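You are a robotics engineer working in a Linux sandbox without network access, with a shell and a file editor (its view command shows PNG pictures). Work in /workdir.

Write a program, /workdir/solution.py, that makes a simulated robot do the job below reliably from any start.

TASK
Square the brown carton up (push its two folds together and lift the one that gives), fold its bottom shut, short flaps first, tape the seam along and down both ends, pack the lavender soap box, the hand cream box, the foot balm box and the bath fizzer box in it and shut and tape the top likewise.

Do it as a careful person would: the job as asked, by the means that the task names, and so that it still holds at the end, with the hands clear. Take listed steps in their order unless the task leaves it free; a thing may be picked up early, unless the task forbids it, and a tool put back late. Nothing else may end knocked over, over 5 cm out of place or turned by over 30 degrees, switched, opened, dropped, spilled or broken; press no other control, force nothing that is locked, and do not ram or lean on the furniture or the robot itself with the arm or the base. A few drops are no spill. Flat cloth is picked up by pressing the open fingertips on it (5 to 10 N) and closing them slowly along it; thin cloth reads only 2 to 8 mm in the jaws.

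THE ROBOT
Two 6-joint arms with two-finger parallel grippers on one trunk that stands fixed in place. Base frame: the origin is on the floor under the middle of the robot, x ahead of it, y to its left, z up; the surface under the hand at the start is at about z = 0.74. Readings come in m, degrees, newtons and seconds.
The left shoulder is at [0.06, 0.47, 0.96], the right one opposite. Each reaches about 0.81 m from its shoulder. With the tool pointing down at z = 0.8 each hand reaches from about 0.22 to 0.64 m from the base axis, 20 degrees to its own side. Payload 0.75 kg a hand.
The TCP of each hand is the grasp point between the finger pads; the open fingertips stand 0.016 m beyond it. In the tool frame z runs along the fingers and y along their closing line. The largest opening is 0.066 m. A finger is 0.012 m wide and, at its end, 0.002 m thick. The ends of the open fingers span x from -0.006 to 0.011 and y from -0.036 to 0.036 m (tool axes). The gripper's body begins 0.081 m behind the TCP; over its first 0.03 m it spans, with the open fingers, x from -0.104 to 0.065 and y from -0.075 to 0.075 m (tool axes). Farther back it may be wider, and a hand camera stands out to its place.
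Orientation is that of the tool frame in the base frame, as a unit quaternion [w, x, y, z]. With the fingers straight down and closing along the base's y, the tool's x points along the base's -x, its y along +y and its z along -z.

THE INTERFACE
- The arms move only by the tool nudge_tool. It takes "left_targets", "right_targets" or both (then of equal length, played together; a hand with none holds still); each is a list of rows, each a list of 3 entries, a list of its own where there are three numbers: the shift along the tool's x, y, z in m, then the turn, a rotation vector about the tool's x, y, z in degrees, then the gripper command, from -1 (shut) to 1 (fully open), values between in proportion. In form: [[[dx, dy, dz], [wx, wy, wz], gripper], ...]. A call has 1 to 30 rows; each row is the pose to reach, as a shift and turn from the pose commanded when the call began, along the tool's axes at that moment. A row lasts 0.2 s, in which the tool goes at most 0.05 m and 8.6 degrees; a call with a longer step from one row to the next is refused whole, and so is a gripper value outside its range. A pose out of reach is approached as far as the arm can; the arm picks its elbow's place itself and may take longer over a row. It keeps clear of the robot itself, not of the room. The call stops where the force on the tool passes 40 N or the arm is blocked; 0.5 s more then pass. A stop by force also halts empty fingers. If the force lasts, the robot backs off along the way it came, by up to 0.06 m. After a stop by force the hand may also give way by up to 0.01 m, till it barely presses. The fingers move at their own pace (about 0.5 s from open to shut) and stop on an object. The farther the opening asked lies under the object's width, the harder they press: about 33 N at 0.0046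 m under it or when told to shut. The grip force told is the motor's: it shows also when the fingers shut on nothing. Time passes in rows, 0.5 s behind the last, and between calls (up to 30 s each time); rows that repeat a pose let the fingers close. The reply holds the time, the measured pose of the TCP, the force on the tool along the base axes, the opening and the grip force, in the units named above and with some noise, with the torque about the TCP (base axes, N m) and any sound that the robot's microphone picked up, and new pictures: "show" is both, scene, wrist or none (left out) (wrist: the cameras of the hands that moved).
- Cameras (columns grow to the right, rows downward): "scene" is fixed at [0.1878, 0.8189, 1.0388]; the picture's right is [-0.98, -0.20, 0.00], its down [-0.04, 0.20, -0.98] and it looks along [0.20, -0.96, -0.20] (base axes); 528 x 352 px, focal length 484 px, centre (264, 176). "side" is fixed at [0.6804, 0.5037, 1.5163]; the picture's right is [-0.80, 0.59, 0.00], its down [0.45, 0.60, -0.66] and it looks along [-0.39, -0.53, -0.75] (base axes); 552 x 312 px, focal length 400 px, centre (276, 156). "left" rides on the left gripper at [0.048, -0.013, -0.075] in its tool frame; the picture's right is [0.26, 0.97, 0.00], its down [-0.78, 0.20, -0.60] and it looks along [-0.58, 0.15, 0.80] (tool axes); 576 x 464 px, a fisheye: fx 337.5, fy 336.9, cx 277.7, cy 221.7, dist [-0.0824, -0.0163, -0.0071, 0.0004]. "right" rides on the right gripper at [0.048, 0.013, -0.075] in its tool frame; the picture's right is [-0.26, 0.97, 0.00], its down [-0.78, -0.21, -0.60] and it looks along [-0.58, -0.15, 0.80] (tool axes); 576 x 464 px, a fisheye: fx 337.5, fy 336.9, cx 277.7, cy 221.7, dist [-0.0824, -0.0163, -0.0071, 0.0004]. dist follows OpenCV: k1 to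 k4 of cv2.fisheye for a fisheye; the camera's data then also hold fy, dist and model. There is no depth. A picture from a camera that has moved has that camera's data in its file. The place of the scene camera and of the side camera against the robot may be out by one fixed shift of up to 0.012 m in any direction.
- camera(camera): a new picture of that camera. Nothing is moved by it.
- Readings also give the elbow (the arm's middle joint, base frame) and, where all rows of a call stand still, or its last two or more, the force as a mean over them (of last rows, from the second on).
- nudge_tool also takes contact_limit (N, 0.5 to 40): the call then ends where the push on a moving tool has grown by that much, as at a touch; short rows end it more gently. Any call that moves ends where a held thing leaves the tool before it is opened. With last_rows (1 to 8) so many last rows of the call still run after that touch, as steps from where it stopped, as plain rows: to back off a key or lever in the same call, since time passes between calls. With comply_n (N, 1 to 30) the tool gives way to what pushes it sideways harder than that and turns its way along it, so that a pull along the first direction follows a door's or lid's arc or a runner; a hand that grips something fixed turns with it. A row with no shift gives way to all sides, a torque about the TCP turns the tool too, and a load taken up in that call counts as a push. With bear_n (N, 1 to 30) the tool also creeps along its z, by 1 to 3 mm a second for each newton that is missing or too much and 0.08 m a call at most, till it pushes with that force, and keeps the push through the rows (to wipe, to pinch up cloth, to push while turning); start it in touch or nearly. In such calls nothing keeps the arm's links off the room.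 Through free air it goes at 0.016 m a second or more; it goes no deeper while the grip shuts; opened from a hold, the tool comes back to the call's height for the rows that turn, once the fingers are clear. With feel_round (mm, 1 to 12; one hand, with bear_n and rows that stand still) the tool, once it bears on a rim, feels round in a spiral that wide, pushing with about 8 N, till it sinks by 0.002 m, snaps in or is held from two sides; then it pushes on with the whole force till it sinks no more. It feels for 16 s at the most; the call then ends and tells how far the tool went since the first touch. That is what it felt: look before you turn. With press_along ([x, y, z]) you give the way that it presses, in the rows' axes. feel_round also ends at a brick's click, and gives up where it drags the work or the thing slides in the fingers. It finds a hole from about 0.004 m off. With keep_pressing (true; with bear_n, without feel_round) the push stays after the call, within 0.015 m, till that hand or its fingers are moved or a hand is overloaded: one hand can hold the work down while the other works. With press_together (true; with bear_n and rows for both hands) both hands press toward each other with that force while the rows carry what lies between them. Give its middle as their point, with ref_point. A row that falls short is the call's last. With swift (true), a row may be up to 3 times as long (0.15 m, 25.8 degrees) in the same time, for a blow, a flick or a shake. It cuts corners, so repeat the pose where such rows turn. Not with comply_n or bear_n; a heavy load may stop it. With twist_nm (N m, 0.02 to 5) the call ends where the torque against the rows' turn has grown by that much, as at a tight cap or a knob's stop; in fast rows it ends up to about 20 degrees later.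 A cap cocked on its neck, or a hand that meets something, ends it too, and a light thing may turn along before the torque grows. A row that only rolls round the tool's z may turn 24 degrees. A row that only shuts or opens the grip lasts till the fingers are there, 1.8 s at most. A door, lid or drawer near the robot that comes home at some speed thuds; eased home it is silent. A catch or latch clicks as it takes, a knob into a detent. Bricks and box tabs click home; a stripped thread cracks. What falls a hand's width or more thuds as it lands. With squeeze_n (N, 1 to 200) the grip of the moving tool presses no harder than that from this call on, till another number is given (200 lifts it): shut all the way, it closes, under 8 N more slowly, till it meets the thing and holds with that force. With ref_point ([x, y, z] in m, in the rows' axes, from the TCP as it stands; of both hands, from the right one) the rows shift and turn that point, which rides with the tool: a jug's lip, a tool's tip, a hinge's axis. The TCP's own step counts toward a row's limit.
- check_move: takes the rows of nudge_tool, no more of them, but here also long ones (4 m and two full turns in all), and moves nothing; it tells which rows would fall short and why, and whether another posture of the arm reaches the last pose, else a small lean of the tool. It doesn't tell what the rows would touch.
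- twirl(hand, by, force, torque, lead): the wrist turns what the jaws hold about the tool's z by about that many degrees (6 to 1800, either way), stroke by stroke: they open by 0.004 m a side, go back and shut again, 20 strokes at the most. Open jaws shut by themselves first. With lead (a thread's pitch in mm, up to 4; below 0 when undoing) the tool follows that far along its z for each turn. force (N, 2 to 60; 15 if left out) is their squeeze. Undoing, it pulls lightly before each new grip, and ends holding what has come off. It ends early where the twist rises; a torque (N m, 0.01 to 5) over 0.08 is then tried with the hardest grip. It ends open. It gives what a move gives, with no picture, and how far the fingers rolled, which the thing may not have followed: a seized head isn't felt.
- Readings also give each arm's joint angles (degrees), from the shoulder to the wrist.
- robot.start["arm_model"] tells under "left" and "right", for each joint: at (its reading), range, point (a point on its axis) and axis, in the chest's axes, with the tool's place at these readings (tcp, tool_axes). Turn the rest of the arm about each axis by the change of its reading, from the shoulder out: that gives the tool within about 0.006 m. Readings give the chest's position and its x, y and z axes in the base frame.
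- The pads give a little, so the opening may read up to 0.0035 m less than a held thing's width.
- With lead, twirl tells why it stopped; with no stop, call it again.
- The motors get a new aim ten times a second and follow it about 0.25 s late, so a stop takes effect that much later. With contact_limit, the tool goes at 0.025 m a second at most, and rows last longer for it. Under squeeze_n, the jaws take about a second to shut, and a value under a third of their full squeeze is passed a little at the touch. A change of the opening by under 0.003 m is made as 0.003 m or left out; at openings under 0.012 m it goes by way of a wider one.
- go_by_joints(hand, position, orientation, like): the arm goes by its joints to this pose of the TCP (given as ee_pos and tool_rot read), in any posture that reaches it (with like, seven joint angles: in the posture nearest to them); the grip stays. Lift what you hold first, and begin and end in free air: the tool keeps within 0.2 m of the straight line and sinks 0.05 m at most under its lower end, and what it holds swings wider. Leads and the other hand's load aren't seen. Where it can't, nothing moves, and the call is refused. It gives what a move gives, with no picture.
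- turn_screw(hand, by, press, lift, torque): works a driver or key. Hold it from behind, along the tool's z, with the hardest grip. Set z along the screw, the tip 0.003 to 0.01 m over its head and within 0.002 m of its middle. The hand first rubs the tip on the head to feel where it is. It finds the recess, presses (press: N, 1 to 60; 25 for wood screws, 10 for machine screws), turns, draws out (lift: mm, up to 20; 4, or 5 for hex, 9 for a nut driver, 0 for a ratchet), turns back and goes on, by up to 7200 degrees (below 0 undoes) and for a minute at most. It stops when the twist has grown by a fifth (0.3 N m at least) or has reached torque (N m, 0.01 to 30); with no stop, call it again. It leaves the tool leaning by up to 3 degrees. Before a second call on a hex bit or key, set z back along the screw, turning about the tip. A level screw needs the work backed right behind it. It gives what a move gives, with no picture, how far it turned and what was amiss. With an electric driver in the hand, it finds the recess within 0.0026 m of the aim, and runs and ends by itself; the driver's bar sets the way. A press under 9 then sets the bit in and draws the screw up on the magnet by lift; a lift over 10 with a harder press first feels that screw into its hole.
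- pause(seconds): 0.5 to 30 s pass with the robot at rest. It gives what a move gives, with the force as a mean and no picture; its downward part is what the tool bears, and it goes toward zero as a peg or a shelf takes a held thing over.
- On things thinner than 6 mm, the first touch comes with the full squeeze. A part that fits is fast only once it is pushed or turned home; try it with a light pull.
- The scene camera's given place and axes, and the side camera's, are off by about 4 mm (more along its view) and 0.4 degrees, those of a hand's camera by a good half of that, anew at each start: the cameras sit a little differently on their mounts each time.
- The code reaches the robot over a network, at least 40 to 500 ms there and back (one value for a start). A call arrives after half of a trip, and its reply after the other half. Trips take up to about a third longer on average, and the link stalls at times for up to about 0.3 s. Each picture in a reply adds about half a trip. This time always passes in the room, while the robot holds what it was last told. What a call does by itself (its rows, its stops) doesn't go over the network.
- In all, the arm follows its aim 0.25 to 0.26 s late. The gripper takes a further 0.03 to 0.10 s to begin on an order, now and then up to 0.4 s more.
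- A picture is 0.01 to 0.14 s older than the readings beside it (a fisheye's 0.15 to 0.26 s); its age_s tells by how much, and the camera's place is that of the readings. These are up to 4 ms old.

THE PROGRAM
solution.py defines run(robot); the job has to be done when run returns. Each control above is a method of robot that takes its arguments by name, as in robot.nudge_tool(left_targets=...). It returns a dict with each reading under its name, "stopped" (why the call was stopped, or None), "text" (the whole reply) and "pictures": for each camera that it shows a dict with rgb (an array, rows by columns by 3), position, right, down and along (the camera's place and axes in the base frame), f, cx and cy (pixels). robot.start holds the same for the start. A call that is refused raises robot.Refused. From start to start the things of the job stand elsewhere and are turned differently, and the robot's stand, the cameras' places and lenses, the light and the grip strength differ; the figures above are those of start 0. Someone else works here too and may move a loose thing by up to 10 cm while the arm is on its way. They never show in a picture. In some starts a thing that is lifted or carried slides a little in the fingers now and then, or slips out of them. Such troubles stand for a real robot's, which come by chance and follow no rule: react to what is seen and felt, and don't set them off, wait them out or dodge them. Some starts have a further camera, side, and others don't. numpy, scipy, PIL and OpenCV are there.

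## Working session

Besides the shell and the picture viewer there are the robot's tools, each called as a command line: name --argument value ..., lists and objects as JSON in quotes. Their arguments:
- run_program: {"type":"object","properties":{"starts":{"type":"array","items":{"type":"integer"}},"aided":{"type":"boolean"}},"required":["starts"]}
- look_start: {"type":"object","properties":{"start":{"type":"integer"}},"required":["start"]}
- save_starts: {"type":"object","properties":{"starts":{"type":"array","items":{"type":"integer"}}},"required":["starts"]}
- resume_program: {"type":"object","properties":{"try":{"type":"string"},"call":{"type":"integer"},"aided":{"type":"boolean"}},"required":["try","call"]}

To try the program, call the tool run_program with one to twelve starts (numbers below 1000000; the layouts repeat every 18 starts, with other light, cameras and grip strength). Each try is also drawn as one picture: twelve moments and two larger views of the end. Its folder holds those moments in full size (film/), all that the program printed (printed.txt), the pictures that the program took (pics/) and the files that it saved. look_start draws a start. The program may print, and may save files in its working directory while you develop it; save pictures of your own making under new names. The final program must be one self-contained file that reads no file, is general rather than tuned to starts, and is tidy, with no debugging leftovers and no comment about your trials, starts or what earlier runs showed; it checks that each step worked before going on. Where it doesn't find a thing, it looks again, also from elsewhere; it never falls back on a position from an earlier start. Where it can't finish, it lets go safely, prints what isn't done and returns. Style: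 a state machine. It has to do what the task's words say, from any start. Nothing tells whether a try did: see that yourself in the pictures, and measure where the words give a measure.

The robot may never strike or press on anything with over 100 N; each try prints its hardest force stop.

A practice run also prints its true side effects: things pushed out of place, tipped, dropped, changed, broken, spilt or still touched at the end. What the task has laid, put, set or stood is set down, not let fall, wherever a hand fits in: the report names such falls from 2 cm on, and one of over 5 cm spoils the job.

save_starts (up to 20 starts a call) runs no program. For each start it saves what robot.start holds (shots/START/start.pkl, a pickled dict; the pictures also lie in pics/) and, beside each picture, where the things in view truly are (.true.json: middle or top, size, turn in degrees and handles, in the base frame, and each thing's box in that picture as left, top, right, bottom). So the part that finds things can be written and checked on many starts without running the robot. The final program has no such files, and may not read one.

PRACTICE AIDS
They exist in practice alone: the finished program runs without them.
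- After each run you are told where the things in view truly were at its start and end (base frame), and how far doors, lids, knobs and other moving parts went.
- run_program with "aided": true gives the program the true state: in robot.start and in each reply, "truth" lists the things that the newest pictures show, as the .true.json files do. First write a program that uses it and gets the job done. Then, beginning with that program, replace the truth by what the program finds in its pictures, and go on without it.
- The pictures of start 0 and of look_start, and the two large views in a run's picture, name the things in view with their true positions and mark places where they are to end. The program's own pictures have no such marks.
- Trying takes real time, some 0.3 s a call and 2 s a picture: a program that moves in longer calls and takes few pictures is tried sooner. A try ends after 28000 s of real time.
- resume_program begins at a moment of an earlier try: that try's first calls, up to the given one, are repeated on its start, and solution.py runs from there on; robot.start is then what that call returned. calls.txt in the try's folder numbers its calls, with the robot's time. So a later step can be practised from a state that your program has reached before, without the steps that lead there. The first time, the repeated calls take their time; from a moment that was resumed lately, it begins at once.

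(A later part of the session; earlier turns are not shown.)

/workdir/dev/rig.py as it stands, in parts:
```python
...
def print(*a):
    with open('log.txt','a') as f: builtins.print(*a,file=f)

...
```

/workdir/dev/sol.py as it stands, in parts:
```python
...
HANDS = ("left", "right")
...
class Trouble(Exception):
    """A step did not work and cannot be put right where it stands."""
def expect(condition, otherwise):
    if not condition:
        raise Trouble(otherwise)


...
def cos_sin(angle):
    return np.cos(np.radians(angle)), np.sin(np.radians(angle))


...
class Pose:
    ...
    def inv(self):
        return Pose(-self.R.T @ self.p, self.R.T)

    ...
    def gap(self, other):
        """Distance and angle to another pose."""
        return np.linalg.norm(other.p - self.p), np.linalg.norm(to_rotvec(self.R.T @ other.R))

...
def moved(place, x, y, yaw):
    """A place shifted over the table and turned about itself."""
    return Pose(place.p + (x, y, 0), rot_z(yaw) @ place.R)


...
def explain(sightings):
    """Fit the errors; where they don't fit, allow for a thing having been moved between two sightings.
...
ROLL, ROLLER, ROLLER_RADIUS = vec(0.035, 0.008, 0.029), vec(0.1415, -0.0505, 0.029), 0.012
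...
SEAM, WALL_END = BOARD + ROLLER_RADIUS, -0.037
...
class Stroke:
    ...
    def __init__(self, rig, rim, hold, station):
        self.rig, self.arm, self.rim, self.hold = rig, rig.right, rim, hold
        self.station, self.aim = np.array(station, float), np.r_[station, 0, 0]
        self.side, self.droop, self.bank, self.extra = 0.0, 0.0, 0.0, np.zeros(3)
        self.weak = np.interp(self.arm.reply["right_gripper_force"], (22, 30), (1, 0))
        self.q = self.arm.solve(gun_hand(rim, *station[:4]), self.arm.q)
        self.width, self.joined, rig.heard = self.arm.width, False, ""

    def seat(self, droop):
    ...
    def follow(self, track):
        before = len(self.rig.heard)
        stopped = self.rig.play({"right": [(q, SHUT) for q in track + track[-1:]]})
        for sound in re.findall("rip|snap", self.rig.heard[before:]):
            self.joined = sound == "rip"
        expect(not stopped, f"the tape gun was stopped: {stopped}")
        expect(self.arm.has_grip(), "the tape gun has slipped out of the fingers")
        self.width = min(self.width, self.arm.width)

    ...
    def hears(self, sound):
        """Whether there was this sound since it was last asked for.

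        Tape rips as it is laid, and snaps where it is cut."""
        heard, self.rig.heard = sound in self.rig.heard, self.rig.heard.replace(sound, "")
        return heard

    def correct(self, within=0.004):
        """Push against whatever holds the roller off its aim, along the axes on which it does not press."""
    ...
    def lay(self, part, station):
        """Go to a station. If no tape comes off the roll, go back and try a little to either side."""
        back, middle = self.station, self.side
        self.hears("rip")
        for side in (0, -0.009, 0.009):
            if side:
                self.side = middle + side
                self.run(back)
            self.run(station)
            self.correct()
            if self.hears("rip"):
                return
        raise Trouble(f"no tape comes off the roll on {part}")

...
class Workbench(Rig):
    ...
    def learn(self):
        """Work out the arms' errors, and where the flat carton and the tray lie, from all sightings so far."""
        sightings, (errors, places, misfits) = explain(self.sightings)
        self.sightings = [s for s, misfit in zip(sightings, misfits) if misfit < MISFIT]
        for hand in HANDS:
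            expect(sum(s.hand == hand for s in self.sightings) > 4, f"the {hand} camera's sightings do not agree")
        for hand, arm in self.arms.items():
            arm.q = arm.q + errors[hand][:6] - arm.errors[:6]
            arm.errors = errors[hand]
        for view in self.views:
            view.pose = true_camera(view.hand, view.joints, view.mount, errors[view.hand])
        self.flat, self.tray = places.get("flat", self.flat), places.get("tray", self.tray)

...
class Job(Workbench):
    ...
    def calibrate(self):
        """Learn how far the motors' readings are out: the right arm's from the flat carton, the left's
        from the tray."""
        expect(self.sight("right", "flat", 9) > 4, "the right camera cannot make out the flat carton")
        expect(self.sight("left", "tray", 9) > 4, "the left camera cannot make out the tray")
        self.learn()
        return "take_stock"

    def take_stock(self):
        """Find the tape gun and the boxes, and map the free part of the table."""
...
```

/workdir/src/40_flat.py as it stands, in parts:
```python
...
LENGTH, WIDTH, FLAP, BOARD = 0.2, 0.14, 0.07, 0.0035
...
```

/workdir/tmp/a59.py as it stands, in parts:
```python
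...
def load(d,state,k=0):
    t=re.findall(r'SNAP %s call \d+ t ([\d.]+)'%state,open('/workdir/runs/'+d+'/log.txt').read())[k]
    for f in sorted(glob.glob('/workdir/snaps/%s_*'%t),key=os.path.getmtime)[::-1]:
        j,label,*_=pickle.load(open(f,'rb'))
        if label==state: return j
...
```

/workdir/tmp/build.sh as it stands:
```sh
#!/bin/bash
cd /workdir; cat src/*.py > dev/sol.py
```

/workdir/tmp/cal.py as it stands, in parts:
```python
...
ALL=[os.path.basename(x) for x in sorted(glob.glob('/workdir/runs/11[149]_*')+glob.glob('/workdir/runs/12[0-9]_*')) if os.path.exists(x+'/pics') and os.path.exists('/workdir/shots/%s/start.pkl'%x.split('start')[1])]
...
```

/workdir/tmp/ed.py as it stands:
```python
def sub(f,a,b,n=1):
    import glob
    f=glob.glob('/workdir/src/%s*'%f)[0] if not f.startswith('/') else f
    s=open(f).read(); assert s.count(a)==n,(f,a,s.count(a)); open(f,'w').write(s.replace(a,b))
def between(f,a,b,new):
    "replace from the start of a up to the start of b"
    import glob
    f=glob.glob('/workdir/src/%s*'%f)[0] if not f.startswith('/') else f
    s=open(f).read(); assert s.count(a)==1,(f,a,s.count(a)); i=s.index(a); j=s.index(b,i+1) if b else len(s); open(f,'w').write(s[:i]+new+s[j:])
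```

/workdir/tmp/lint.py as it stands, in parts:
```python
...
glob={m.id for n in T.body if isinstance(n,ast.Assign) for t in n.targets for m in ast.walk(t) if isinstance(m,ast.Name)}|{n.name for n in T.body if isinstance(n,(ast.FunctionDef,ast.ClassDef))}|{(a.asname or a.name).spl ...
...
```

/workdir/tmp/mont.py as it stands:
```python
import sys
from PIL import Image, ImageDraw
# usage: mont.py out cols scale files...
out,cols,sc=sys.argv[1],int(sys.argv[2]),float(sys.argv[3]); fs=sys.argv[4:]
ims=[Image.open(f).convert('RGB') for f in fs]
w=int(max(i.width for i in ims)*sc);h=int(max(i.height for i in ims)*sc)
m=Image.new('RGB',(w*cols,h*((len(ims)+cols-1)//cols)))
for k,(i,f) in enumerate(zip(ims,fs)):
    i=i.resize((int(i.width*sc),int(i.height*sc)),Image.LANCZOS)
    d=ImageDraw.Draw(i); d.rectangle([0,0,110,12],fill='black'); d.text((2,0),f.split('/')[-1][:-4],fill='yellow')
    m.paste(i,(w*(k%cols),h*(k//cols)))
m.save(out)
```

```bash
cd /workdir/tmp && cat > e4.py <<'EOF'
from ed import *
sub('70','''        for hand in HANDS:
            expect(sum(s.hand == hand for s in self.sightings) > 4, f"the {hand} camera's sightings do not agree")
''','')
sub('80','''        self.learn()
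        return "take_stock"
''','''        self.learn()
        expect(all(sum(s.hand == hand for s in self.sightings) > 4 for hand in HANDS), "the sightings do not agree")
        return "take_stock"
''')
EOF
python3 e4.py && cd .. && bash tmp/build.sh && cd tmp && cat > a68.py <<'EOF'
from cal import *
import time
def truth(s):
    T={}
    for f in glob.glob('/workdir/shots/%s/pics/*.true.json'%s):
        j=json.load(open(f))
        for t in (j if isinstance(j,list) else j.get('things',[])): T[t['name']]=t
    return T
def acc(d):
    t=truth(d.split('start')[1]).get('grey gift tray'); o=[]
    for k in ('old','new'):
        S,e,p=pickle.load(open('/tmp/S_%s_%s.pkl'%(k,d),'rb')); o.append(1e3*np.linalg.norm((p['tray'].p-t['centre'])[:2]))
    return o
def mv(d):
    S,e,p=pickle.load(open('/tmp/S_new_%s.pkl'%d,'rb')); g=np.random.default_rng(int(d.split('start')[1])+int(d[:3]))
    name=['flat','tray'][g.integers(2)]; I=[i for i,s in enumerate(S) if s.place==name]; cut=I[g.choice([1,2,3,4,5,6,-3,-2,-1,-1])]
    r=g.uniform(.025,.1); a=g.uniform(0,360); new=moved(p[name],*(r*np.array(cos_sin(a))),g.normal(0,6))
    S=[s._replace(camera=new.inv()@p[name]@s.camera) if s.place==name and i>=cut else s for i,s in enumerate(S)]
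    t0=time.process_time(); S2,(e2,p2,m)=explain(S)
    return '%s%d/%d r%.0f:%.0fmm %.0fs'%(name[0],cut-I[0],len(I),1e3*r,1e3*p2[name].gap(new)[0],time.process_time()-t0)
if __name__=='__main__':
    A=np.array([acc(d) for d in ALL]); print(A.T.round().astype(int))
    with Pool(2) as p: print(' | '.join(p.map(mv,ALL)))
EOF
python3 a68.py
```

```text
Traceback (most recent call last):
  File "/workdir/tmp/a68.py", line 22, in <module>
    A=np.array([acc(d) for d in ALL]); print(A.T.round().astype(int))
                ~~~^^^
  File "/workdir/tmp/a68.py", line 12, in acc
    S,e,p=pickle.load(open('/tmp/S_%s_%s.pkl'%(k,d),'rb')); o.append(1e3*np.linalg.norm((p['tray'].p-t['centre'])[:2]))
                                                                                                     ~^^^^^^^^^^
TypeError: 'NoneType' object is not subscriptable
```

```bash
cd /workdir/tmp && python3 - <<'EOF'
s=open('a68.py').read()
s=s.replace("; o=[]\n","; o=[]\n    if t is None: return [-1,-1]\n")
open('a68.py','w').write(s)
EOF
python3 a68.py
```

```text
[[ 7  4  9  2 -1  2  4 10  2  4 -1 -1  3  6  1  3 -1  3 11  6  2 -1  4  9  3  3  1  3 30  4  7  5]
 [ 7  4  9  2 -1  2  4 10  2  4 -1 -1  4  6  1  1 -1  4  6  7  2 -1  4  9  3  3  1  3 12  4  7  5]]
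t1/12 r52:0mm 6s | t5/9 r68:1mm 5s | t7/9 r38:1mm 5s | t2/9 r74:0mm 5s | f3/9 r28:0mm 5s | t5/9 r82:0mm 5s | t8/10 r97:1mm 5s | t2/12 r82:1mm 6s | f2/9 r94:0mm 5s | t6/10 r64:1mm 5s | f8/9 r36:2mm 5s | t5/10 r49:0mm 5s | t10/11 r96:1mm 5s | f6/9 r75:1mm 5s | t7/9 r69:1mm 5s | t2/10 r49:0mm 5s | t8/9 r93:1mm 5s | f1/9 r69:0mm 5s | f3/9 r65:0mm 6s | f7/9 r51:0mm 6s | t3/9 r51:0mm 5s | f1/9 r79:0mm 5s | f9/10 r84:0mm 5s | t6/9 r70:0mm 5s | t6/9 r44:1mm 5s | t9/10 r90:2mm 5s | f1/9 r31:0mm 5s | f8/9 r56:2mm 5s | t11/12 r84:2mm 6s | f7/9 r87:1mm 5s | f6/9 r71:1mm 5s | f5/8 r75:1mm 4s
```

```bash
cd /workdir && cat > tmp/tf.py <<'EOF'
"""tf.py run start : call times of each stroke, and the pictures after it"""
import sys,glob,os
d='/workdir/runs/%s_start%s'%tuple(sys.argv[1:3])
L=[l.split() for l in open(d+'/calls.txt')]
F=sorted((f for f in glob.glob(d+'/pics/*.png') if '/000_' not in f),key=lambda f:int(os.path.basename(f).split('_')[0]))
C=[i for i,l in enumerate(L) if l[3]=='camera']
for k in range(3,len(F)-1):
    if C[k]-C[k-1]>24 and all('right' in f for f in F[k-3:k]):
        print(os.path.basename(F[k]),os.path.basename(F[k+1]),'from',L[C[k-1]+1][0],' '.join('%.1f%s'%(float(L[n][1])-float(L[n-1][1]),'' if L[n][3]=='nudge_tool' else L[n][3][0]) for n in range(C[k-1]+1,C[k]+1)))
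EOF
python3 tmp/tf.py 119 76; sed -n 1,40p src/65_gun.py
```

```text
396_left.png 401_right.png from 301 2.2 1.0 2.2 1.3 1.4 1.4 3.2 1.4 1.0 2.0 2.2 2.2 1.0 2.2 2.1 4.2 2.8 2.6 3.5 6.2 3.0 1.0 2.0 1.3 1.2 1.4 2.4 1.2 1.1 1.5 1.8 3.4 2.2 1.8 1.6 2.0 6.6 6.2 1.8 3.0 3.0 1.3 2.2 1.6 0.8g 2.8 1.0p 0.1c
678_left.png 683_right.png from 587 2.2 1.0 1.0 2.2 1.4 1.4 1.3 1.0 1.1 3.0 1.4 1.0 0.9 2.0 2.2 2.2 2.2 2.4 2.2 1.6 1.2 1.8 2.1 1.2 1.2 6.1 3.0 2.7 1.4 2.2 0.8g 1.6 1.0p 0.1c
769_left.png 774_right.png from 660 2.3 0.9 1.0 2.2 1.4 1.4 1.3 3.3 1.4 2.0 2.2 2.2 1.0 2.3 2.2 4.2 2.8 2.6 3.4 6.3 3.0 0.9 2.2 1.4 1.2 1.2 1.2 2.3 1.2 1.2 1.4 1.6 2.4 2.2 1.8 1.6 2.0 6.4 6.2 1.6 2.9 2.9 1.4 2.2 1.5 0.9g 2.1 1.1p 0.1c


# ------------------------------------------------------------ the tape gun
# Its frame lies on the table under its middle, x from the handle to the roller. It is taken by the handle from above;
# when lifted it swivels in the fingers till the handle's end meets the hand. Upright, its weight twists it a little.

ROLL, ROLLER, ROLLER_RADIUS = vec(0.035, 0.008, 0.029), vec(0.1415, -0.0505, 0.029), 0.012
GUN_WEIGHT, GUN_MIDDLE, HANDLE_WIDTH = 4.5, vec(0.02, 0, 0.029), 0.022
GUN_PARTS = [((-0.154, -0.03, 0.01), (-0.03, -0.007, 0.048)), ((-0.02, -0.047, 0), (0.09, 0.063, 0.058)),
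             ((0.09, -0.063, 0), (0.154, -0.025, 0.058))]
GUN_PLACE, GUN_PIVOT = on_table(0.44, -0.53, 0), vec(-0.008, -0.018, 0)
SEAM, WALL_END = BOARD + ROLLER_RADIUS, -0.037
TOP_LEAN, EDGE_LEAN, WALL_LEAN, WALL_BANK, SWIVEL_SQUEEZE = 1, 82, 90, 15, 19


def gun_grasp(height):
    """The tool's pose in the gun's frame, with the fingertips so high over the table."""
    return placed(FINGERTIP, aim(0), (-0.046, -0.018, height))


def laid_flat(gun):
    """The nearest pose in which the gun lies on one of its sides."""
    return placed(ROLL, rot_z(gun.yaw) @ rot_x(180 * (gun.R[2, 2] < 0)), (*(gun @ ROLL)[:2], TABLE + ROLL[2]))


def righting(gun, roll, heading, way):
    """By the end of its handle, a gun that lies roll downward is stood on its roller, lifted, turned
    about and laid down.

    Returns the hand's path, and where the gun then lies."""
    before = on_table(*(gun @ GUN_PIVOT)[:2], gun.yaw)
    after, turn = on_table(*before.p[:2], heading), way * (way * (heading - gun.yaw + 180) % 360)
    arc = ((-0.13, 0.1, 0), (-0.13, 0.014, 0), (-0.1, 0.16, 15), (-0.01, 0.28, 30), (0, 0.34, 35))
    return ([before @ placed(FINGERTIP, aim(0, 0, roll), (x, 0, z)) for x, z, _ in arc]
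            + [before @ placed(FINGERTIP, aim(angle, 0, roll), (0, 0, 0.34)) for angle in np.linspace(0, turn, 7)[1:]]
            + [after @ placed(FINGERTIP, aim(0, tilt, roll + 180), (x, 0, z))
               for x, z, tilt in arc[::-1]]), after @ Pose(-GUN_PIVOT)


def gun_hold(height):
```

```bash
cd /workdir && P=runs/119_start76/pics; ls $P | grep png | sort -n | grep -B3 "678_left" | tr '\n' ' '; python3 tmp/mont.py /tmp/m.png 3 0.8 $P/$(ls $P | grep png | sort -n | grep -B1 "678_left" | head -1) $P/678_left.png $P/683_right.png; cat dev/cfg.py
```

```text
628_right.png 639_right.png 643_right.png 678_left.png from lab import *
VERBOSE=True
UNTIL=[]
EACH='run'
def true_rim(J):
    t=J.robot.truth; W=[np.array(t['brown carton'+w]['centre']) for w in ('',' back wall',' left wall',' right wall')]
    yaw=bearing(W[3]-W[2]); yaw+=180*(abs(wrap(yaw-J.carton.rim.yaw))>90)
    return Pose(np.mean(W,0)+(0,0,.0505),rot_z(yaw))
def gun_truth(J):
    t=J.robot.truth.get('tape gun')
    if 'tape gun' not in J.robot.fresh: return ''
    g=J.right.pose@(J.stroke.hold if getattr(J,"stroke",None) else GUN_HOLD).inv(); d=unit(np.array(t['centre'])-t['handles'][0]); m=g.R@unit(vec(.093,.018,0))
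    w=np.cross(m,d); R=Rotation.from_rotvec(w).as_matrix()@g.R; U=true_rim(J)
    roller=U.inv()@(t['centre']+R@(ROLLER-(0,0,.029)))
    return 'TRUE %s rot %s th %.1f'%(np.round(1e3*roller),np.round(np.degrees(g.R.T@w)[1:],1),-np.degrees(np.arcsin((U.R.T@d)[1])))
def tape_pics(J):
    U=J.carton.rim
    for k,(hand,pts) in enumerate((('right',block_points((-.105,-.03,-.05),(-.06,.03,0))),('right',block_points((.06,-.03,-.05),(.105,.03,0))))):
        arm=J.arms[hand]; J.grip(hand,OPEN,2); P=viewing_postures(J.space(hand),U@pts,(.16,.3),150,.9)
        sg=-1 if k==0 else 1
        q=max(P,key=lambda q:sg*unit(U.inv()@(arm.place(q)@arm.lens.mount.p)-(sg*.1,0,0))[0]); J.travel(hand,q); v=J.look(hand)
        grid=np.stack(np.meshgrid(np.arange(-.08,.08,.0005),np.arange(-.07,.21,.0005)),-1); y,s=grid[...,0],grid[...,1]
        G=np.stack([sg*np.where(s<0,.1035,.1035-s),y,np.where(s<0,s+.0035,.0035)],-1)
        im=v.sample(v.rgb,U@G).transpose(1,0,2).copy(); im[:8,::20]=(0,0,255); im[:16,140]=(255,0,0)
        Image.fromarray(np.clip(255*(im/255.)**.75,0,255).astype(np.uint8)).save('t_%03d_%s.png'%(J.robot.n,'far' if k==0 else 'near'))
def hook(J,G):
    def after(r,t,*a,**k):
        pic(J,'scene')
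        log('#%d'%J.robot.n,np.round(t.aim*(1e3,1e3,1e3,1,1,1,1,1)).astype(int),'err',np.round(1e3*t.error()).astype(int),'w %.1f'%(1e3*t.arm.width),'G%.0f'%t.arm.reply['right_gripper_force'],'F',np.round(t.rim.R.T@t.arm.force).astype(int),gun_truth(J))
    G['wrap_method'](Stroke,'follow',after)
    G['wrap_method'](Job,'return_gun',lambda *a:(J.park('left'),tape_pics(J)))
    import sol
    mh=sol.measure_hold
    def mh2(v,t):
        r=mh(v,t); Image.fromarray(v.rgb).save('h_%03d.png'%J.robot.n); log('   hold',r and round(min(np.arange(-.005,.025,.0004),key=lambda h:gun_hold(h).gap(r)[1])*1e3,1),'w %.1f'%(1e3*J.right.width)); return r
    sol.measure_hold=mh2
    sure=sol.is_sure
    def logged(place,score,expected,within):
        r=sure(place,score,expected,within)
        log('   match %.2f'%score,'gap %.0f'%(1e3*place.gap(expected)[0]) if place is not None and expected is not None else '',bool(r)); return r
    sol.is_sure=logged
```

View /tmp/m.png

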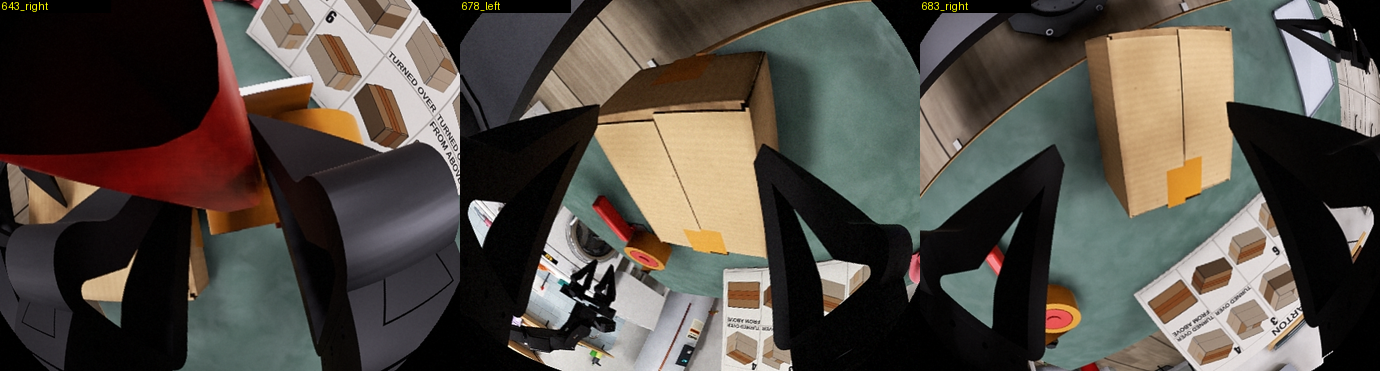

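```bash
cd /workdir && python3 - <<'EOF'
import glob,re,numpy as np
n=0
for f in sorted(glob.glob('runs/1[01]*/log.txt')+glob.glob('runs/09[5-9]*/log.txt')):
    out=[];h='';last=None;seqs=[]
    for l in open(f):
        if 'heard:' in l: h+=l.split('heard:')[1].strip().replace('rip','R').replace('snap','S').replace(', ','')
        m=re.match(r'#(\d+) \[([^\]]*)\].*TRUE \[([^\]]*)\]',l)
        if m:
            a=np.array(m.group(2).split(),float); t=np.array(m.group(3).split(),float)
            if a[0]<=-125 and out: seqs.append(out); out=[]
            if a[0]>-125 and a[0]<92 and a[3]<30 and last is not None and (not out or a[0]>=lasta[0]-30):
                d=np.linalg.norm((t-last)[[0,2]])
                if d>3 or h: out.append(('%s%d'%('z' if a[3]>1.5 else 'x', t[2] if a[3]>1.5 else t[0]))+h)
            last=t;lasta=a;h=''
        elif l.startswith('#'): h=''
    if out: seqs.append(out)
    for s in seqs:
        if len(s)>9 and n<26: n+=1; print(f[5:-8].replace('start',''),' '.join(s))
EOF
```

```text
096_17 z-34 z-24R z-12R z6R z3 z15R x-106 x-94 x-78R x-57R x-38R x-11R x28R x62R
096_17 z-29R z-18 z-5 z7 z27 x-104 x-97 x-76SR x-57R x-45R x-36 x-7R x29R x64R x65
096_17 z-34 z-22 z-11R z1 z19R x-100 x-96 x-77R x-54R x-39R x-11R x-7 x25RR x61R
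096_22 z-30R z-20 z-9R z9R z5 z18R x-94 x-78R x-61R x-36R x-9R x27R x58R
096_22 z-30R z-19 z-7R z8R z27R x-89 x-76 x-56R x-28R x-3R x30R x63R
096_30 z-31R z-21 z-10R z8R z3 z-13R z-6 z19R x-104 x-96 x-88 x-66R x-61 x-36R x-10R x25R x59R
096_30 z-29R z-19 z-8R z7R z4 z18R x-101 x-99 x-94 x-82 x-64R x-34R x-8R x28R x59R
097_18 z-31R z-22 z-10R z8R z-1R z14R x-91 x-90 x-94 x-84 x-65R x-36R x-13R x24R x57R x61
098_21 z-32R z-22 z-11R z9R z-3R z14RR x-93 x-90 x-81R x-62R x-32R x-7R x27R x61R
098_21 z-32R z-22 z-10R z8R z-6R z16R x-98 x-98 x-89 x-69R x-40R x-14R x23R x56R
098_26 z-33R z-21 z-12R z8R z2 z16R x-89 x-74 x-58R x-30R x-5R x32R x66RR
098_26 z-35R z-25 z-11R z2 z23R x-100 x-85 x-65RR x-42R x-37 x-8R x27R x62R
098_29 z-32R z-22 z-10R z9R z-6R z22R x-101 x-96 x-83R x-65R x-38R x-14R x23R x56R x60
098_29 z-37R z-26 z-14R z-2 z20R x-100 x-85 x-67RR x-36R x-9R x30R x61R
098_31 z-40R z-32 z-19R z-9R z18R x-94 x-93 x-82R x-62RR x-36R x-8R x28R x61R
098_31 z-37R z-26 z-16R z-5 z21R x-95 x-83R x-60R x-35R x-9R x30RR x61R
098_34 z-33R z-21 z-10R z8R z3 z17R x-92 x-90 x-79R x-62R x-33R x-8R x28R x59R
098_34 z-44R z-33R z-20 z-9R z16R x-95 x-79R x-53R x-33RR x-5R x0R x32RR x68R
099_28 z-30R z-19 z-8R z11R z8 z0R z14R x-99 x-96 x-78R x-58R x-36R x-12R x24R x57R
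099_28 z-31R z-20 z-8R z7 z5 z23 x-108 x-98 x-74R x-56R x-39R x-31R x-5R x31R x65R
099_32 z-35R z-24 z-12R z5R z-9R z14R x-101 x-97 x-93 x-78R x-55R x-39R x-11R x-5 x-5
099_32 z-38R z-26 z-15R z-5 z19R x-92 x-78 x-59RR x-37R x-33 x-7R x30R x65R
099_32 z-35R z-24 z-12R z0 z21R x-99 x-76 x-57R x-39R x-35R x-7R x31R x65RR
099_33 z-29R z-18 z-7R z10R z4 z16 x-97 x-98 x-79R x-59R x-34R x-11R x25R x61R
099_35 z-31R z-22 z-10R z9R z5 z17R x-92 x-77R x-60R x-36R x-7R x26R x60R
099_35 z-35R z-24 z-11R z3R z21R x-92 x-77 x-56R x-36R x-8R x25R x60R
```

```bash
cd /workdir/tmp && cat > e5.py <<'EOF'
from ed import *
sub('65','''SEAM, WALL_END = BOARD + ROLLER_RADIUS, -0.037
''','''SEAM, WALL_END = BOARD + ROLLER_RADIUS, -0.037
RIP_SPACING = 0.04  # tape that comes off the roll is heard at least once in this length
''')
sub('65','''        self.width, self.joined, rig.heard = self.arm.width, False, ""
''','''        self.width, self.joined, self.ripped_at, rig.heard = self.arm.width, False, None, ""
''')
sub('65','''            self.joined = sound == "rip"
''','''            self.joined, self.ripped_at = sound == "rip", self.station[0]
''')
sub('65','''        back, middle = self.station, self.side
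        self.hears("rip")
''','''        back, middle = self.station, self.side
''')
sub('65','''            self.correct()
            if self.hears("rip"):
                return
        raise Trouble(f"no tape''','''            self.correct()
            if self.joined and abs(station[0] - self.ripped_at) < RIP_SPACING:
                return
        raise Trouble(f"no tape''')
EOF
python3 e5.py && cd .. && bash tmp/build.sh && python3 tmp/lint.py && python3 - <<'EOF'
import glob,re
for f in sorted(glob.glob('/workdir/runs/*/printed.txt')):
    if int(f.split('/')[3][:3])<75: continue
    L=open(f).read().split('\n'); st=''; o=[]
    for l in L:
        if re.fullmatch('[a-z ]+',l) : st=l
        if 'failed' in l and ('left the tool' in l or 'slipped' in l): o.append(st+':'+''.join(re.findall(r'row (\d+)',l)))
    if o: print(f.split('/')[3],o,'->',[l for l in L if l][-1][:40])
EOF
cat src/62_boxes.py
```

```text
lines 3060 max len 120
over120 []
trailing []
no doc __init__ 205
unused local is_mat b
no doc __init__ 1011
114_start66 ['set box:6'] -> finish
119_start68 ['fetch gun:13'] -> finish
119_start77 ['pick box:6', 'pick box:6'] -> finish


# --------------------------------------------------------------- the boxes
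# A box's frame lies in the middle of its underside, x along its length. It is gripped across its width.
# seat: x, y and yaw in the carton; lean: about its length, away from a near wall; rake: of the hand toward its end.

def is_pink(r, g, b):
    return np.minimum(np.minimum(r - g, r - b) - 0.05, b - g + 0.005) / 0.03


def is_purple(r, g, b):
    return np.minimum(np.minimum(r - g - 0.01, b - g - 0.02), b - r + 0.015) / 0.02


def is_green(r, g, b):
    return np.minimum(g - r - 0.09, g - b - 0.04) / 0.03


def is_yellow(r, g, b):
    return np.minimum(g - b - 0.15, r - g + 0.02) / 0.04


Box = namedtuple("Box", "size tint seat lean rake depth")
BOXES = {"lavender soap box": Box(vec(0.082, 0.054, 0.03), is_purple, (-0.059, 0.022, 90), -21, 7, 0.015),
         "hand cream box": Box(vec(0.115, 0.036, 0.034), is_pink, (0, -0.045, 0), 17, 10, 0.012),
         "foot balm box": Box(vec(0.072, 0.044, 0.028), is_green, (0.06, 0.021, 90), 21, 7, 0.015),
         "bath fizzer box": Box(vec(0.052, 0.052, 0.05), is_yellow, (0.003, 0.021, 90), 0, 7, 0.016)}


def box_grasp(box):
    return placed(FINGERTIP, aim(0) @ rot_y(-box.rake), (0, 0, box.size[2] - box.depth))


def box_opening(box):
    return min(OPEN, box.size[1] + 0.024)


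def picking_plans(place, box):
    """The ways to come down on a box."""
    grasps = [moved(place, 0, 0, turn) @ box_grasp(box)
              for turn in range(0, 360, 90 if box.size[0] == box.size[1] else 180)]
    return [[("left", hand_points(box_opening(box)), [grasp.shifted(0, 0, 0.08), grasp])] for grasp in grasps]


def box_seat(rim, box):
    """The tool pose that sets a box's lower edge down just over the carton's floor."""
    x, y, yaw = box.seat
    edge = vec(0, np.sign(box.lean) * box.size[1] / 2, 0)
    return rim @ placed(edge, rot_z(yaw) @ rot_x(-box.lean),
                        vec(x, y, FLOOR + 0.003) + rot_z(yaw) @ edge) @ box_grasp(box)


def box_block(box):
    return box.size * (-0.5, -0.5, 0), box.size * (0.5, 0.5, 1)


def spot_box(views, box, near, reach, table, others):
    """The place within reach, and off the other boxes, where most of a box's colour shows, and how much of it."""
    grid = plan_grid(on_table(*near[:2], 0), reach, 0.005, 0.7 * box.size[2])
    tinted = sum(view.sample(np.maximum(view.evidence(box.tint), 0), grid) for view in views)
    seen = sum(view.sample(view.clear, grid).astype(float) for view in views)
    free = grid[..., 0] < np.interp(grid[..., 1], table.ys, table.far) - 0.02
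    for name, place in others.items():
        free &= np.any(np.abs(place.inv() @ grid)[..., :2] > BOXES[name].size[:2] / 2, axis=-1)
    amount = cv2.GaussianBlur(free * tinted / np.maximum(seen, min(2, len(views))), (0, 0), 3)
    return grid[np.unravel_index(amount.argmax(), amount.shape)], amount.max()


def match_top(views, box, near, reach, turns):
    """The place near a given one where a box's top best fits the edges and colours in the views, and a
    score up to 1."""
    length, width = np.round(500 * box.size[:2]).astype(int)
    grid = plan_grid(near, reach + 0.001 * np.hypot(length, width) + 0.006, 0.001, box.size[2])
    plans = [np.dstack([np.sqrt(view.sample(view.colours(), grid)), view.sample(view.clear, grid)]) for view in views]
    tint = np.mean([view.sample(np.maximum(view.evidence(box.tint), 0), grid) for view in views], axis=0)
    middle, span, best = len(grid) // 2, int(1000 * reach), (None, -1)
    borders = (1, 0, (1, 2 * width - 5), length), (0, 1, (2 * length - 5, 1), width)

    def turned(image):
        return cv2.warpAffine(image, cv2.getRotationMatrix2D((middle, middle), turn, 1), image.shape[:2])

    def window(image, size, dx=0, dy=0):
        return cv2.blur(image, size)[middle + dy - span:middle + dy + span + 1,
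                                     middle + dx - span:middle + dx + span + 1]

    for turn in turns:
        sides = np.zeros((2, 4, 2 * span + 1, 2 * span + 1))
        for plan in map(turned, plans):
            seen = cv2.erode((plan[..., 3] > 0.99).astype(np.float32), np.ones((3, 3)))
            for k, (dx, dy, size, run) in enumerate(borders):
                step = cv2.blur(cv2.Sobel(plan[..., :3], -1, dx, dy), (1 + 8 * dy, 1 + 8 * dx))
                edge = np.tanh(np.linalg.norm(step, axis=2) / 9) * seen
                for row, image in zip(sides, (edge, seen)):
                    row[2 * k:2 * k + 2] += [window(image, size, s * run * dx, s * run * dy) for s in (-1, 1)]
        score = np.sqrt((sides[0] + 0.03) / (sides[1] + 0.15)).mean(0) ** 2
        score *= 0.5 + 0.5 * np.tanh(window(turned(tint), (2 * length + 1, 2 * width + 1)) / 0.15)
        if score.max() > best[1]:
            row, column = np.unravel_index(score.argmax(), score.shape)
            best = near @ Pose(R=rot_z(turn)) @ Pose((0.001 * (column - span), 0.001 * (row - span), 0)), score.max()
    return best


def find_box(views, box, near, reach, table, others, expected):
    """A box's place on the tray or the table and a score, or (None, 0) where it doesn't show."""
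    spot, amount = spot_box(views, box, near, reach, table, others)
    place, score = None, 0
    if amount > 0.05:
        rough = match_top(views, box, Pose((*spot[:2], TABLE + TRAY_FLOOR)), 0.025 + 0.4 * box.size[0],
                          range(-90, 90, 5))[0]
        place, score = match_top(views, box, rough, 0.005, range(-4, 5))
    if expected and not (place and place.gap(expected)[0] < 0.01):
        unmoved = match_top(views, box, expected, 0.009, range(-6, 7))
        return unmoved if unmoved[1] > max(0.15, 0.75 * score) else (place, score)
    return place, score


def is_sure(place, score, expected, within):
    """Glare can wash a box's top out, so a faint match counts too if it lies where the box was expected."""
    return score > 0.25 or score > 0.1 and expected is not None and place.gap(expected)[0] < within


def packing_plan(rim):
    return [("left", hand_points(OPEN), [box_seat(rim, box).shifted(0, 0, 0.12), box_seat(rim, box)])
            for box in BOXES.values()]
```

```bash
cd /workdir && bash tmp/build.sh && python3 tmp/lint.py; cp dev/sol.py solution.py; wc -l solution.py; diff <(cat tmp/solution_run119.py) solution.py | wc -l; cat tmp/ts.py
```

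```text
lines 3060 max len 120
over120 []
trailing []
no doc __init__ 205
unused local is_mat b
no doc __init__ 1011
3059 solution.py
119
"""ts.py run starts : the hand pictures after each taping, and the last scene picture"""
import sys,glob,os,json; sys.dont_write_bytecode=True; sys.path.insert(0,'/workdir/dev')
import numpy as np, cv2
from PIL import Image, ImageDraw
def crop(f,c,S=190):
    p=json.load(open(f[:-3]+'json')); im=np.array(Image.open(f).convert('RGB')); o=np.array(p['position']); R=np.array([p['right'],p['down'],p['along']])
    z=c-o; z/=np.linalg.norm(z); x=np.cross(z,(0,0,1)); x/=np.linalg.norm(x); y=np.cross(z,x)
    u,v=np.meshgrid(*[np.linspace(-.16,.16,S)]*2); q=(c+u[...,None]*x+v[...,None]*y-o)@R.T
    r=np.hypot(q[...,0],q[...,1]); a=np.arctan2(r,q[...,2]); t=a*a; k=p['dist']; b=a*(1+t*(k[0]+t*(k[1]+t*(k[2]+t*k[3]))))/r
    return cv2.remap(im,(p['cx']+p['f']*q[...,0]*b).astype('f4'),(p['cy']+p['fy']*q[...,1]*b).astype('f4'),cv2.INTER_AREA)
rows=[]
for s in sys.argv[2:]:
    d='/workdir/runs/%s_start%s'%(sys.argv[1],s); F=[f for f in sorted(glob.glob(d+'/pics/*.png'),key=lambda f:int(os.path.basename(f).split('_')[0])) if 'scene' not in f and 'side' not in f]
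    N=[int(os.path.basename(f).split('_')[0]) for f in F]; I=[i for i in range(3,len(F)-1) if N[i]-N[i-1]>38 and all('right' in f for f in F[i-3:i])]
    I=[i for i in I if i+3<len(F) and all('right' in f for f in F[i+1:i+4])]
    if len(I)<2: print(s,'incomplete',[N[i] for i in I]); continue
    row=[crop(F[i+k],np.array(c)) for i,c in ((I[0],(.39,-.085,.88)),(I[-1],(.385,-.11,.81))) for k in (0,1,2,3)]
    row.append(np.array(Image.open(sorted(glob.glob(d+'/film/*.png'))[-1]).convert('RGB').resize((285,190),Image.LANCZOS)))
    im=Image.fromarray(np.hstack(row)); ImageDraw.Draw(im).text((3,3),s,fill='red'); rows.append(np.array(im))
Image.fromarray(np.vstack(rows)).save('/tmp/ts.png')
```

run_program --starts '[78,76,82,83,84,85,86,87,88,90,91,92]'

```text
start 78: the program ran to its end; ended at 2356 s after 1135 calls; force stops 0; side effects: none; picture: runs/121_start78/film.png
truly, at the start (base frame, m): lavender soap box middle [0.466, 0.273, 0.759], turned 172.0 degrees; brown carton inside top [0.321, -0.119, 0.813], turned -118.0 degrees; hand cream box middle [0.449, 0.189, 0.761], turned 172.0 degrees; foot balm box middle [0.33, 0.297, 0.758], turned 172.0 degrees; bath fizzer box middle [0.311, 0.213, 0.769], turned 172.0 degrees; brown carton left wall middle [0.374, -0.114, 0.748], turned to 2.0 degrees (shut 90.0, open 0.0); brown carton left bottom flap middle [0.302, -0.075, 0.748], turned to 0.0 degrees (shut 90.0, open 0.0); brown carton front bottom flap middle [0.284, -0.099, 0.742], turned to 0.0 degrees (shut 90.0, open 0.0); brown carton left top flap middle [0.447, -0.153, 0.748], turned to 0.0 degrees (shut 90.0, open 0.0); brown carton front top flap middle [0.436, -0.181, 0.742], turned to 0.0 degrees (shut 90.0, open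 0.0); brown carton back wall middle [0.293, -0.263, 0.751], turned to 178.0 degrees (shut 90.0, open 0.0); brown carton back bottom flap middle [0.217, -0.222, 0.751], turned to 0.0 degrees (shut 90.0, open 0.0); brown carton back top flap middle [0.369, -0.304, 0.751], turned to 0.0 degrees (shut 90.0, open 0.0); brown carton right wall middle [0.279, -0.29, 0.744], turned to 2.0 degrees (shut 90.0, open 0.0); carton leaflet middle [0.616, -0.157, 0.873], turned -82.0 degrees; grey gift tray middle [0.393, 0.242, 0.746], turned 172.0 degrees
truly, at the end (base frame, m): brown carton middle [0.333, -0.193, 0.792], turned 163.0 degrees; lavender soap box middle [0.4, -0.159, 0.762], turned 74.0 degrees; brown carton inside top [0.354, -0.124, 0.748], turned 163.0 degrees; hand cream box middle [0.364, -0.078, 0.764], turned 163.0 degrees; foot balm box middle [0.292, -0.125, 0.761], turned 73.0 degrees; bath fizzer box middle [0.343, -0.142, 0.769], turned 164.0 degrees; brown carton front top flap middle [0.344, -0.159, 0.843], turned to 90.3 degrees (shut 90.0, open 0.0); grey gift tray middle [0.393, 0.249, 0.746], turned 172.0 degrees; tape gun middle [0.527, -0.468, 0.769], turned -3.0 degrees; brown carton left top flap middle [0.415, -0.144, 0.838], turned to 91.2 degrees (shut 90.0, open 0.0); brown carton right top flap middle [0.289, -0.103, 0.837], turned to 93.4 degrees (shut 90.0, open 0.0); brown carton left wall middle [0.449, -0.154, 0.792], turned to 87.9 degrees (shut 90.0, open 0.0); brown carton back top flap middle [0.361, -0.088, 0.843], turned to 90.5 degrees (shut 90.0, open 0.0); brown carton front bottom flap middle [0.344, -0.159, 0.742], turned to 90.0 degrees (shut 90.0, open 0.0); brown carton right wall middle [0.255, -0.093, 0.792],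 turned to 87.9 degrees (shut 90.0, open 0.0)
truly, parts that move: brown carton left wall turns from 90 (shut) to 0 (open) degrees: 2 at the start, 2 to 135 on the way, 87.9 at the end; brown carton left bottom flap turns from 90 (shut) to 0 (open) degrees: 0 at the start, 0 to 155.1 on the way, 89.7 at the end; brown carton front bottom flap turns from 90 (shut) to 0 (open) degrees: 0 at the start, -2 to 90.6 on the way, 90 at the end; brown carton left top flap turns from 90 (shut) to 0 (open) degrees: 0 at the start, 0 to 149.6 on the way, 91.2 at the end; brown carton front top flap turns from 90 (shut) to 0 (open) degrees: 0 at the start, -152 to 90.8 on the way, 90.3 at the end; brown carton back wall turns from 90 (shut) to 0 (open) degrees: 178 at the start, 45 to 178 on the way, 92.1 at the end; brown carton back bottom flap turns from 90 (shut) to 0 (open) degrees: 0 at the start, -5.8 to 90.7 on the way, 90 at the end; brown carton back top flap turns from 90 (shut) to 0 (open) degrees: 0 at the start, -155.3 to 90.5 on the way, 90.5 at the end
survey
calibrate
take stock
clear tray
align flat
sight flat
open flat
straighten
stand up
fold short flaps
bend long flaps
fold long flaps
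fetch gun
tape
tape end
return gun
  failed: the right hand was stopped on its way: stopped in row 15 (right hand): the held thing left the tool; the commanded pose is now the measured one
draw back
look again
turn over
spread flaps
pick box
set box
pick box
set box
pick box
set box
pick box
set box
fold short flaps
bend long flaps
fold long flaps
fetch gun
  failed: the tape gun cannot be taken as it lies
draw back
look again
  failed: the hands were stopped: a row fell short
draw back
look again
bend long flaps
fold long flaps
fetch gun
tape
tape end
  failed: no tape comes off the roll on the near end
draw back
look again
bend long flaps
fold long flaps
fetch gun
tape
tape end
  failed: no tape comes off the roll on the near end
draw back
look again
bend long flaps
fold long flaps
fetch gun
tape
tape end
  failed: no tape comes off the roll on the near end
draw back
look again
bend long flaps
fold long flaps
fetch gun
tape
tape end
  failed: no tape comes off the roll on the near end
give up
Not done: shutting and taping the top

start 76: the program ran to its end; ended at 1566 s after 756 calls; force stops 0; side effects: none; picture: runs/121_start76/film.png
truly, at the start (base frame, m): brown carton middle [0.417, -0.106, 0.742], turned -78.0 degrees; lavender soap box middle [0.43, 0.198, 0.759], turned 6.0 degrees; brown carton inside top [0.373, -0.116, 0.813], turned -78.0 degrees; hand cream box middle [0.427, 0.283, 0.761], turned 6.0 degrees; foot balm box middle [0.567, 0.207, 0.758], turned 6.0 degrees; bath fizzer box middle [0.566, 0.293, 0.769], turned 6.0 degrees; grey gift tray middle [0.493, 0.245, 0.746], turned 6.0 degrees; brown carton left bottom flap middle [0.33, -0.095, 0.748], turned to 0.0 degrees (shut 90.0, open 0.0); brown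 carton front bottom flap middle [0.332, -0.125, 0.742], turned to 0.0 degrees (shut 90.0, open 0.0); brown carton left wall middle [0.41, -0.077, 0.748], turned to 2.0 degrees (shut 90.0, open 0.0); brown carton left top flap middle [0.491, -0.059, 0.748], turned to 0.0 degrees (shut 90.0, open 0.0); brown carton back bottom flap middle [0.363, -0.262, 0.751], turned to 0.0 degrees (shut 90.0, open 0.0); brown carton front top flap middle [0.501, -0.088, 0.742], turned to 0.0 degrees (shut 90.0, open 0.0); brown carton right bottom flap middle [0.373, -0.29, 0.744], turned to -0.0 degrees (shut 90.0, open 0.0); brown carton back wall middle [0.447, -0.243, 0.751], turned to 178.0 degrees (shut 90.0, open 0.0); brown carton right wall middle [0.453, -0.273, 0.744], turned to 2.0 degrees (shut 90.0, open 0.0)
truly, at the end (base frame, m): brown carton middle [0.357, -0.171, 0.792], turned 160.0 degrees; lavender soap box middle [0.427, -0.142, 0.762], turned 70.0 degrees; brown carton inside top [0.382, -0.103, 0.748], turned 160.0 degrees; hand cream box middle [0.393, -0.055, 0.764], turned -19.0 degrees; foot balm box middle [0.314, -0.102, 0.761], turned 72.0 degrees; bath fizzer box middle [0.369, -0.118, 0.77], turned -20.0 degrees; brown carton front top flap middle [0.369, -0.137, 0.843], turned to 90.3 degrees (shut 90.0, open 0.0); grey gift tray middle [0.488, 0.252, 0.746], turned 9.0 degrees; tape gun middle [0.566, -0.45, 0.769], turned -16.0 degrees; brown carton left top flap middle [0.44, -0.126, 0.839], turned to 90.7 degrees (shut 90.0, open 0.0); brown carton right top flap middle [0.317, -0.078, 0.838], turned to 92.6 degrees (shut 90.0, open 0.0); brown carton left wall middle [0.475, -0.136, 0.792], turned to 87.2 degrees (shut 90.0, open 0.0);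 brown carton back top flap middle [0.388, -0.067, 0.843], turned to 90.4 degrees (shut 90.0, open 0.0); brown carton front bottom flap middle [0.369, -0.137, 0.742], turned to 90.0 degrees (shut 90.0, open 0.0)
truly, parts that move: brown carton left bottom flap turns from 90 (shut) to 0 (open) degrees: 0 at the start, 0 to 166.7 on the way, 89.7 at the end; brown carton front bottom flap turns from 90 (shut) to 0 (open) degrees: 0 at the start, -0.1 to 90.9 on the way, 90 at the end; brown carton left wall turns from 90 (shut) to 0 (open) degrees: 2 at the start, 2 to 135 on the way, 87.2 at the end; brown carton left top flap turns from 90 (shut) to 0 (open) degrees: 0 at the start, 0 to 149.6 on the way, 90.7 at the end; brown carton back bottom flap turns from 90 (shut) to 0 (open) degrees: 0 at the start, -9.4 to 90.6 on the way, 90 at the end; brown carton front top flap turns from 90 (shut) to 0 (open) degrees: 0 at the start, -154.2 to 90.6 on the way, 90.3 at the end; brown carton right bottom flap turns from 90 (shut) to 0 (open) degrees: -0 at the start, -0 to 163.6 on the way, 89.7 at the end; brown carton back wall turns from 90 (shut) to 0 (open) degrees: 178 at the start, 45 to 178 on the way, 92.8 at the end
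survey
calibrate
take stock
clear tray
align flat
sight flat
open flat
straighten
stand up
fold short flaps
bend long flaps
fold long flaps
fetch gun
tape
tape end
return gun
check tape
turn over
spread flaps
pick box
set box
pick box
  failed: the hands were stopped: stopped in row 4 (left hand): the held thing left the tool; the commanded pose is now the measured one
draw back
look again
spread flaps
pick box
set box
pick box
set box
pick box
set box
fold short flaps
bend long flaps
fold long flaps
fetch gun
tape
tape end
return gun
check tape
clear carton
check gun
return tray
finish

start 82: the program ran to its end; ended at 1493 s after 643 calls; force stops 0; side effects: none; picture: runs/121_start82/film.png
truly, at the start (base frame, m): brown carton middle [0.361, -0.142, 0.742], turned -75.0 degrees; lavender soap box middle [0.398, 0.065, 0.759], turned 14.0 degrees; brown carton inside top [0.318, -0.154, 0.813], turned -75.0 degrees; hand cream box middle [0.382, 0.149, 0.761], turned 14.0 degrees; foot balm box middle [0.533, 0.095, 0.758], turned 14.0 degrees; bath fizzer box middle [0.519, 0.179, 0.769], turned 14.0 degrees; brown carton left bottom flap middle [0.274, -0.135, 0.748], turned to 0.0 degrees (shut 90.0, open 0.0); brown carton left wall middle [0.353, -0.113, 0.748], turned to 2.0 degrees (shut 90.0, open 0.0); brown carton front bottom flap middle [0.278, -0.165, 0.742], turned to 0.0 degrees (shut 90.0, open 0.0); grey gift tray middle [0.454, 0.121, 0.746], turned 14.0 degrees; brown carton left top flap middle [0.433, -0.091, 0.748], turned to 0.0 degrees (shut 90.0, open 0.0); brown carton front top flap middle [0.445, -0.119, 0.742], turned to 0.0 degrees (shut 90.0, open 0.0); brown carton back bottom flap middle [0.315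, -0.3, 0.751], turned to 0.0 degrees (shut 90.0, open 0.0); brown carton back wall middle [0.398, -0.277, 0.751], turned to 178.0 degrees (shut 90.0, open 0.0); brown carton back top flap middle [0.482, -0.254, 0.751], turned to 0.0 degrees (shut 90.0, open 0.0); tape gun middle [0.433, -0.467, 0.769], turned -9.0 degrees
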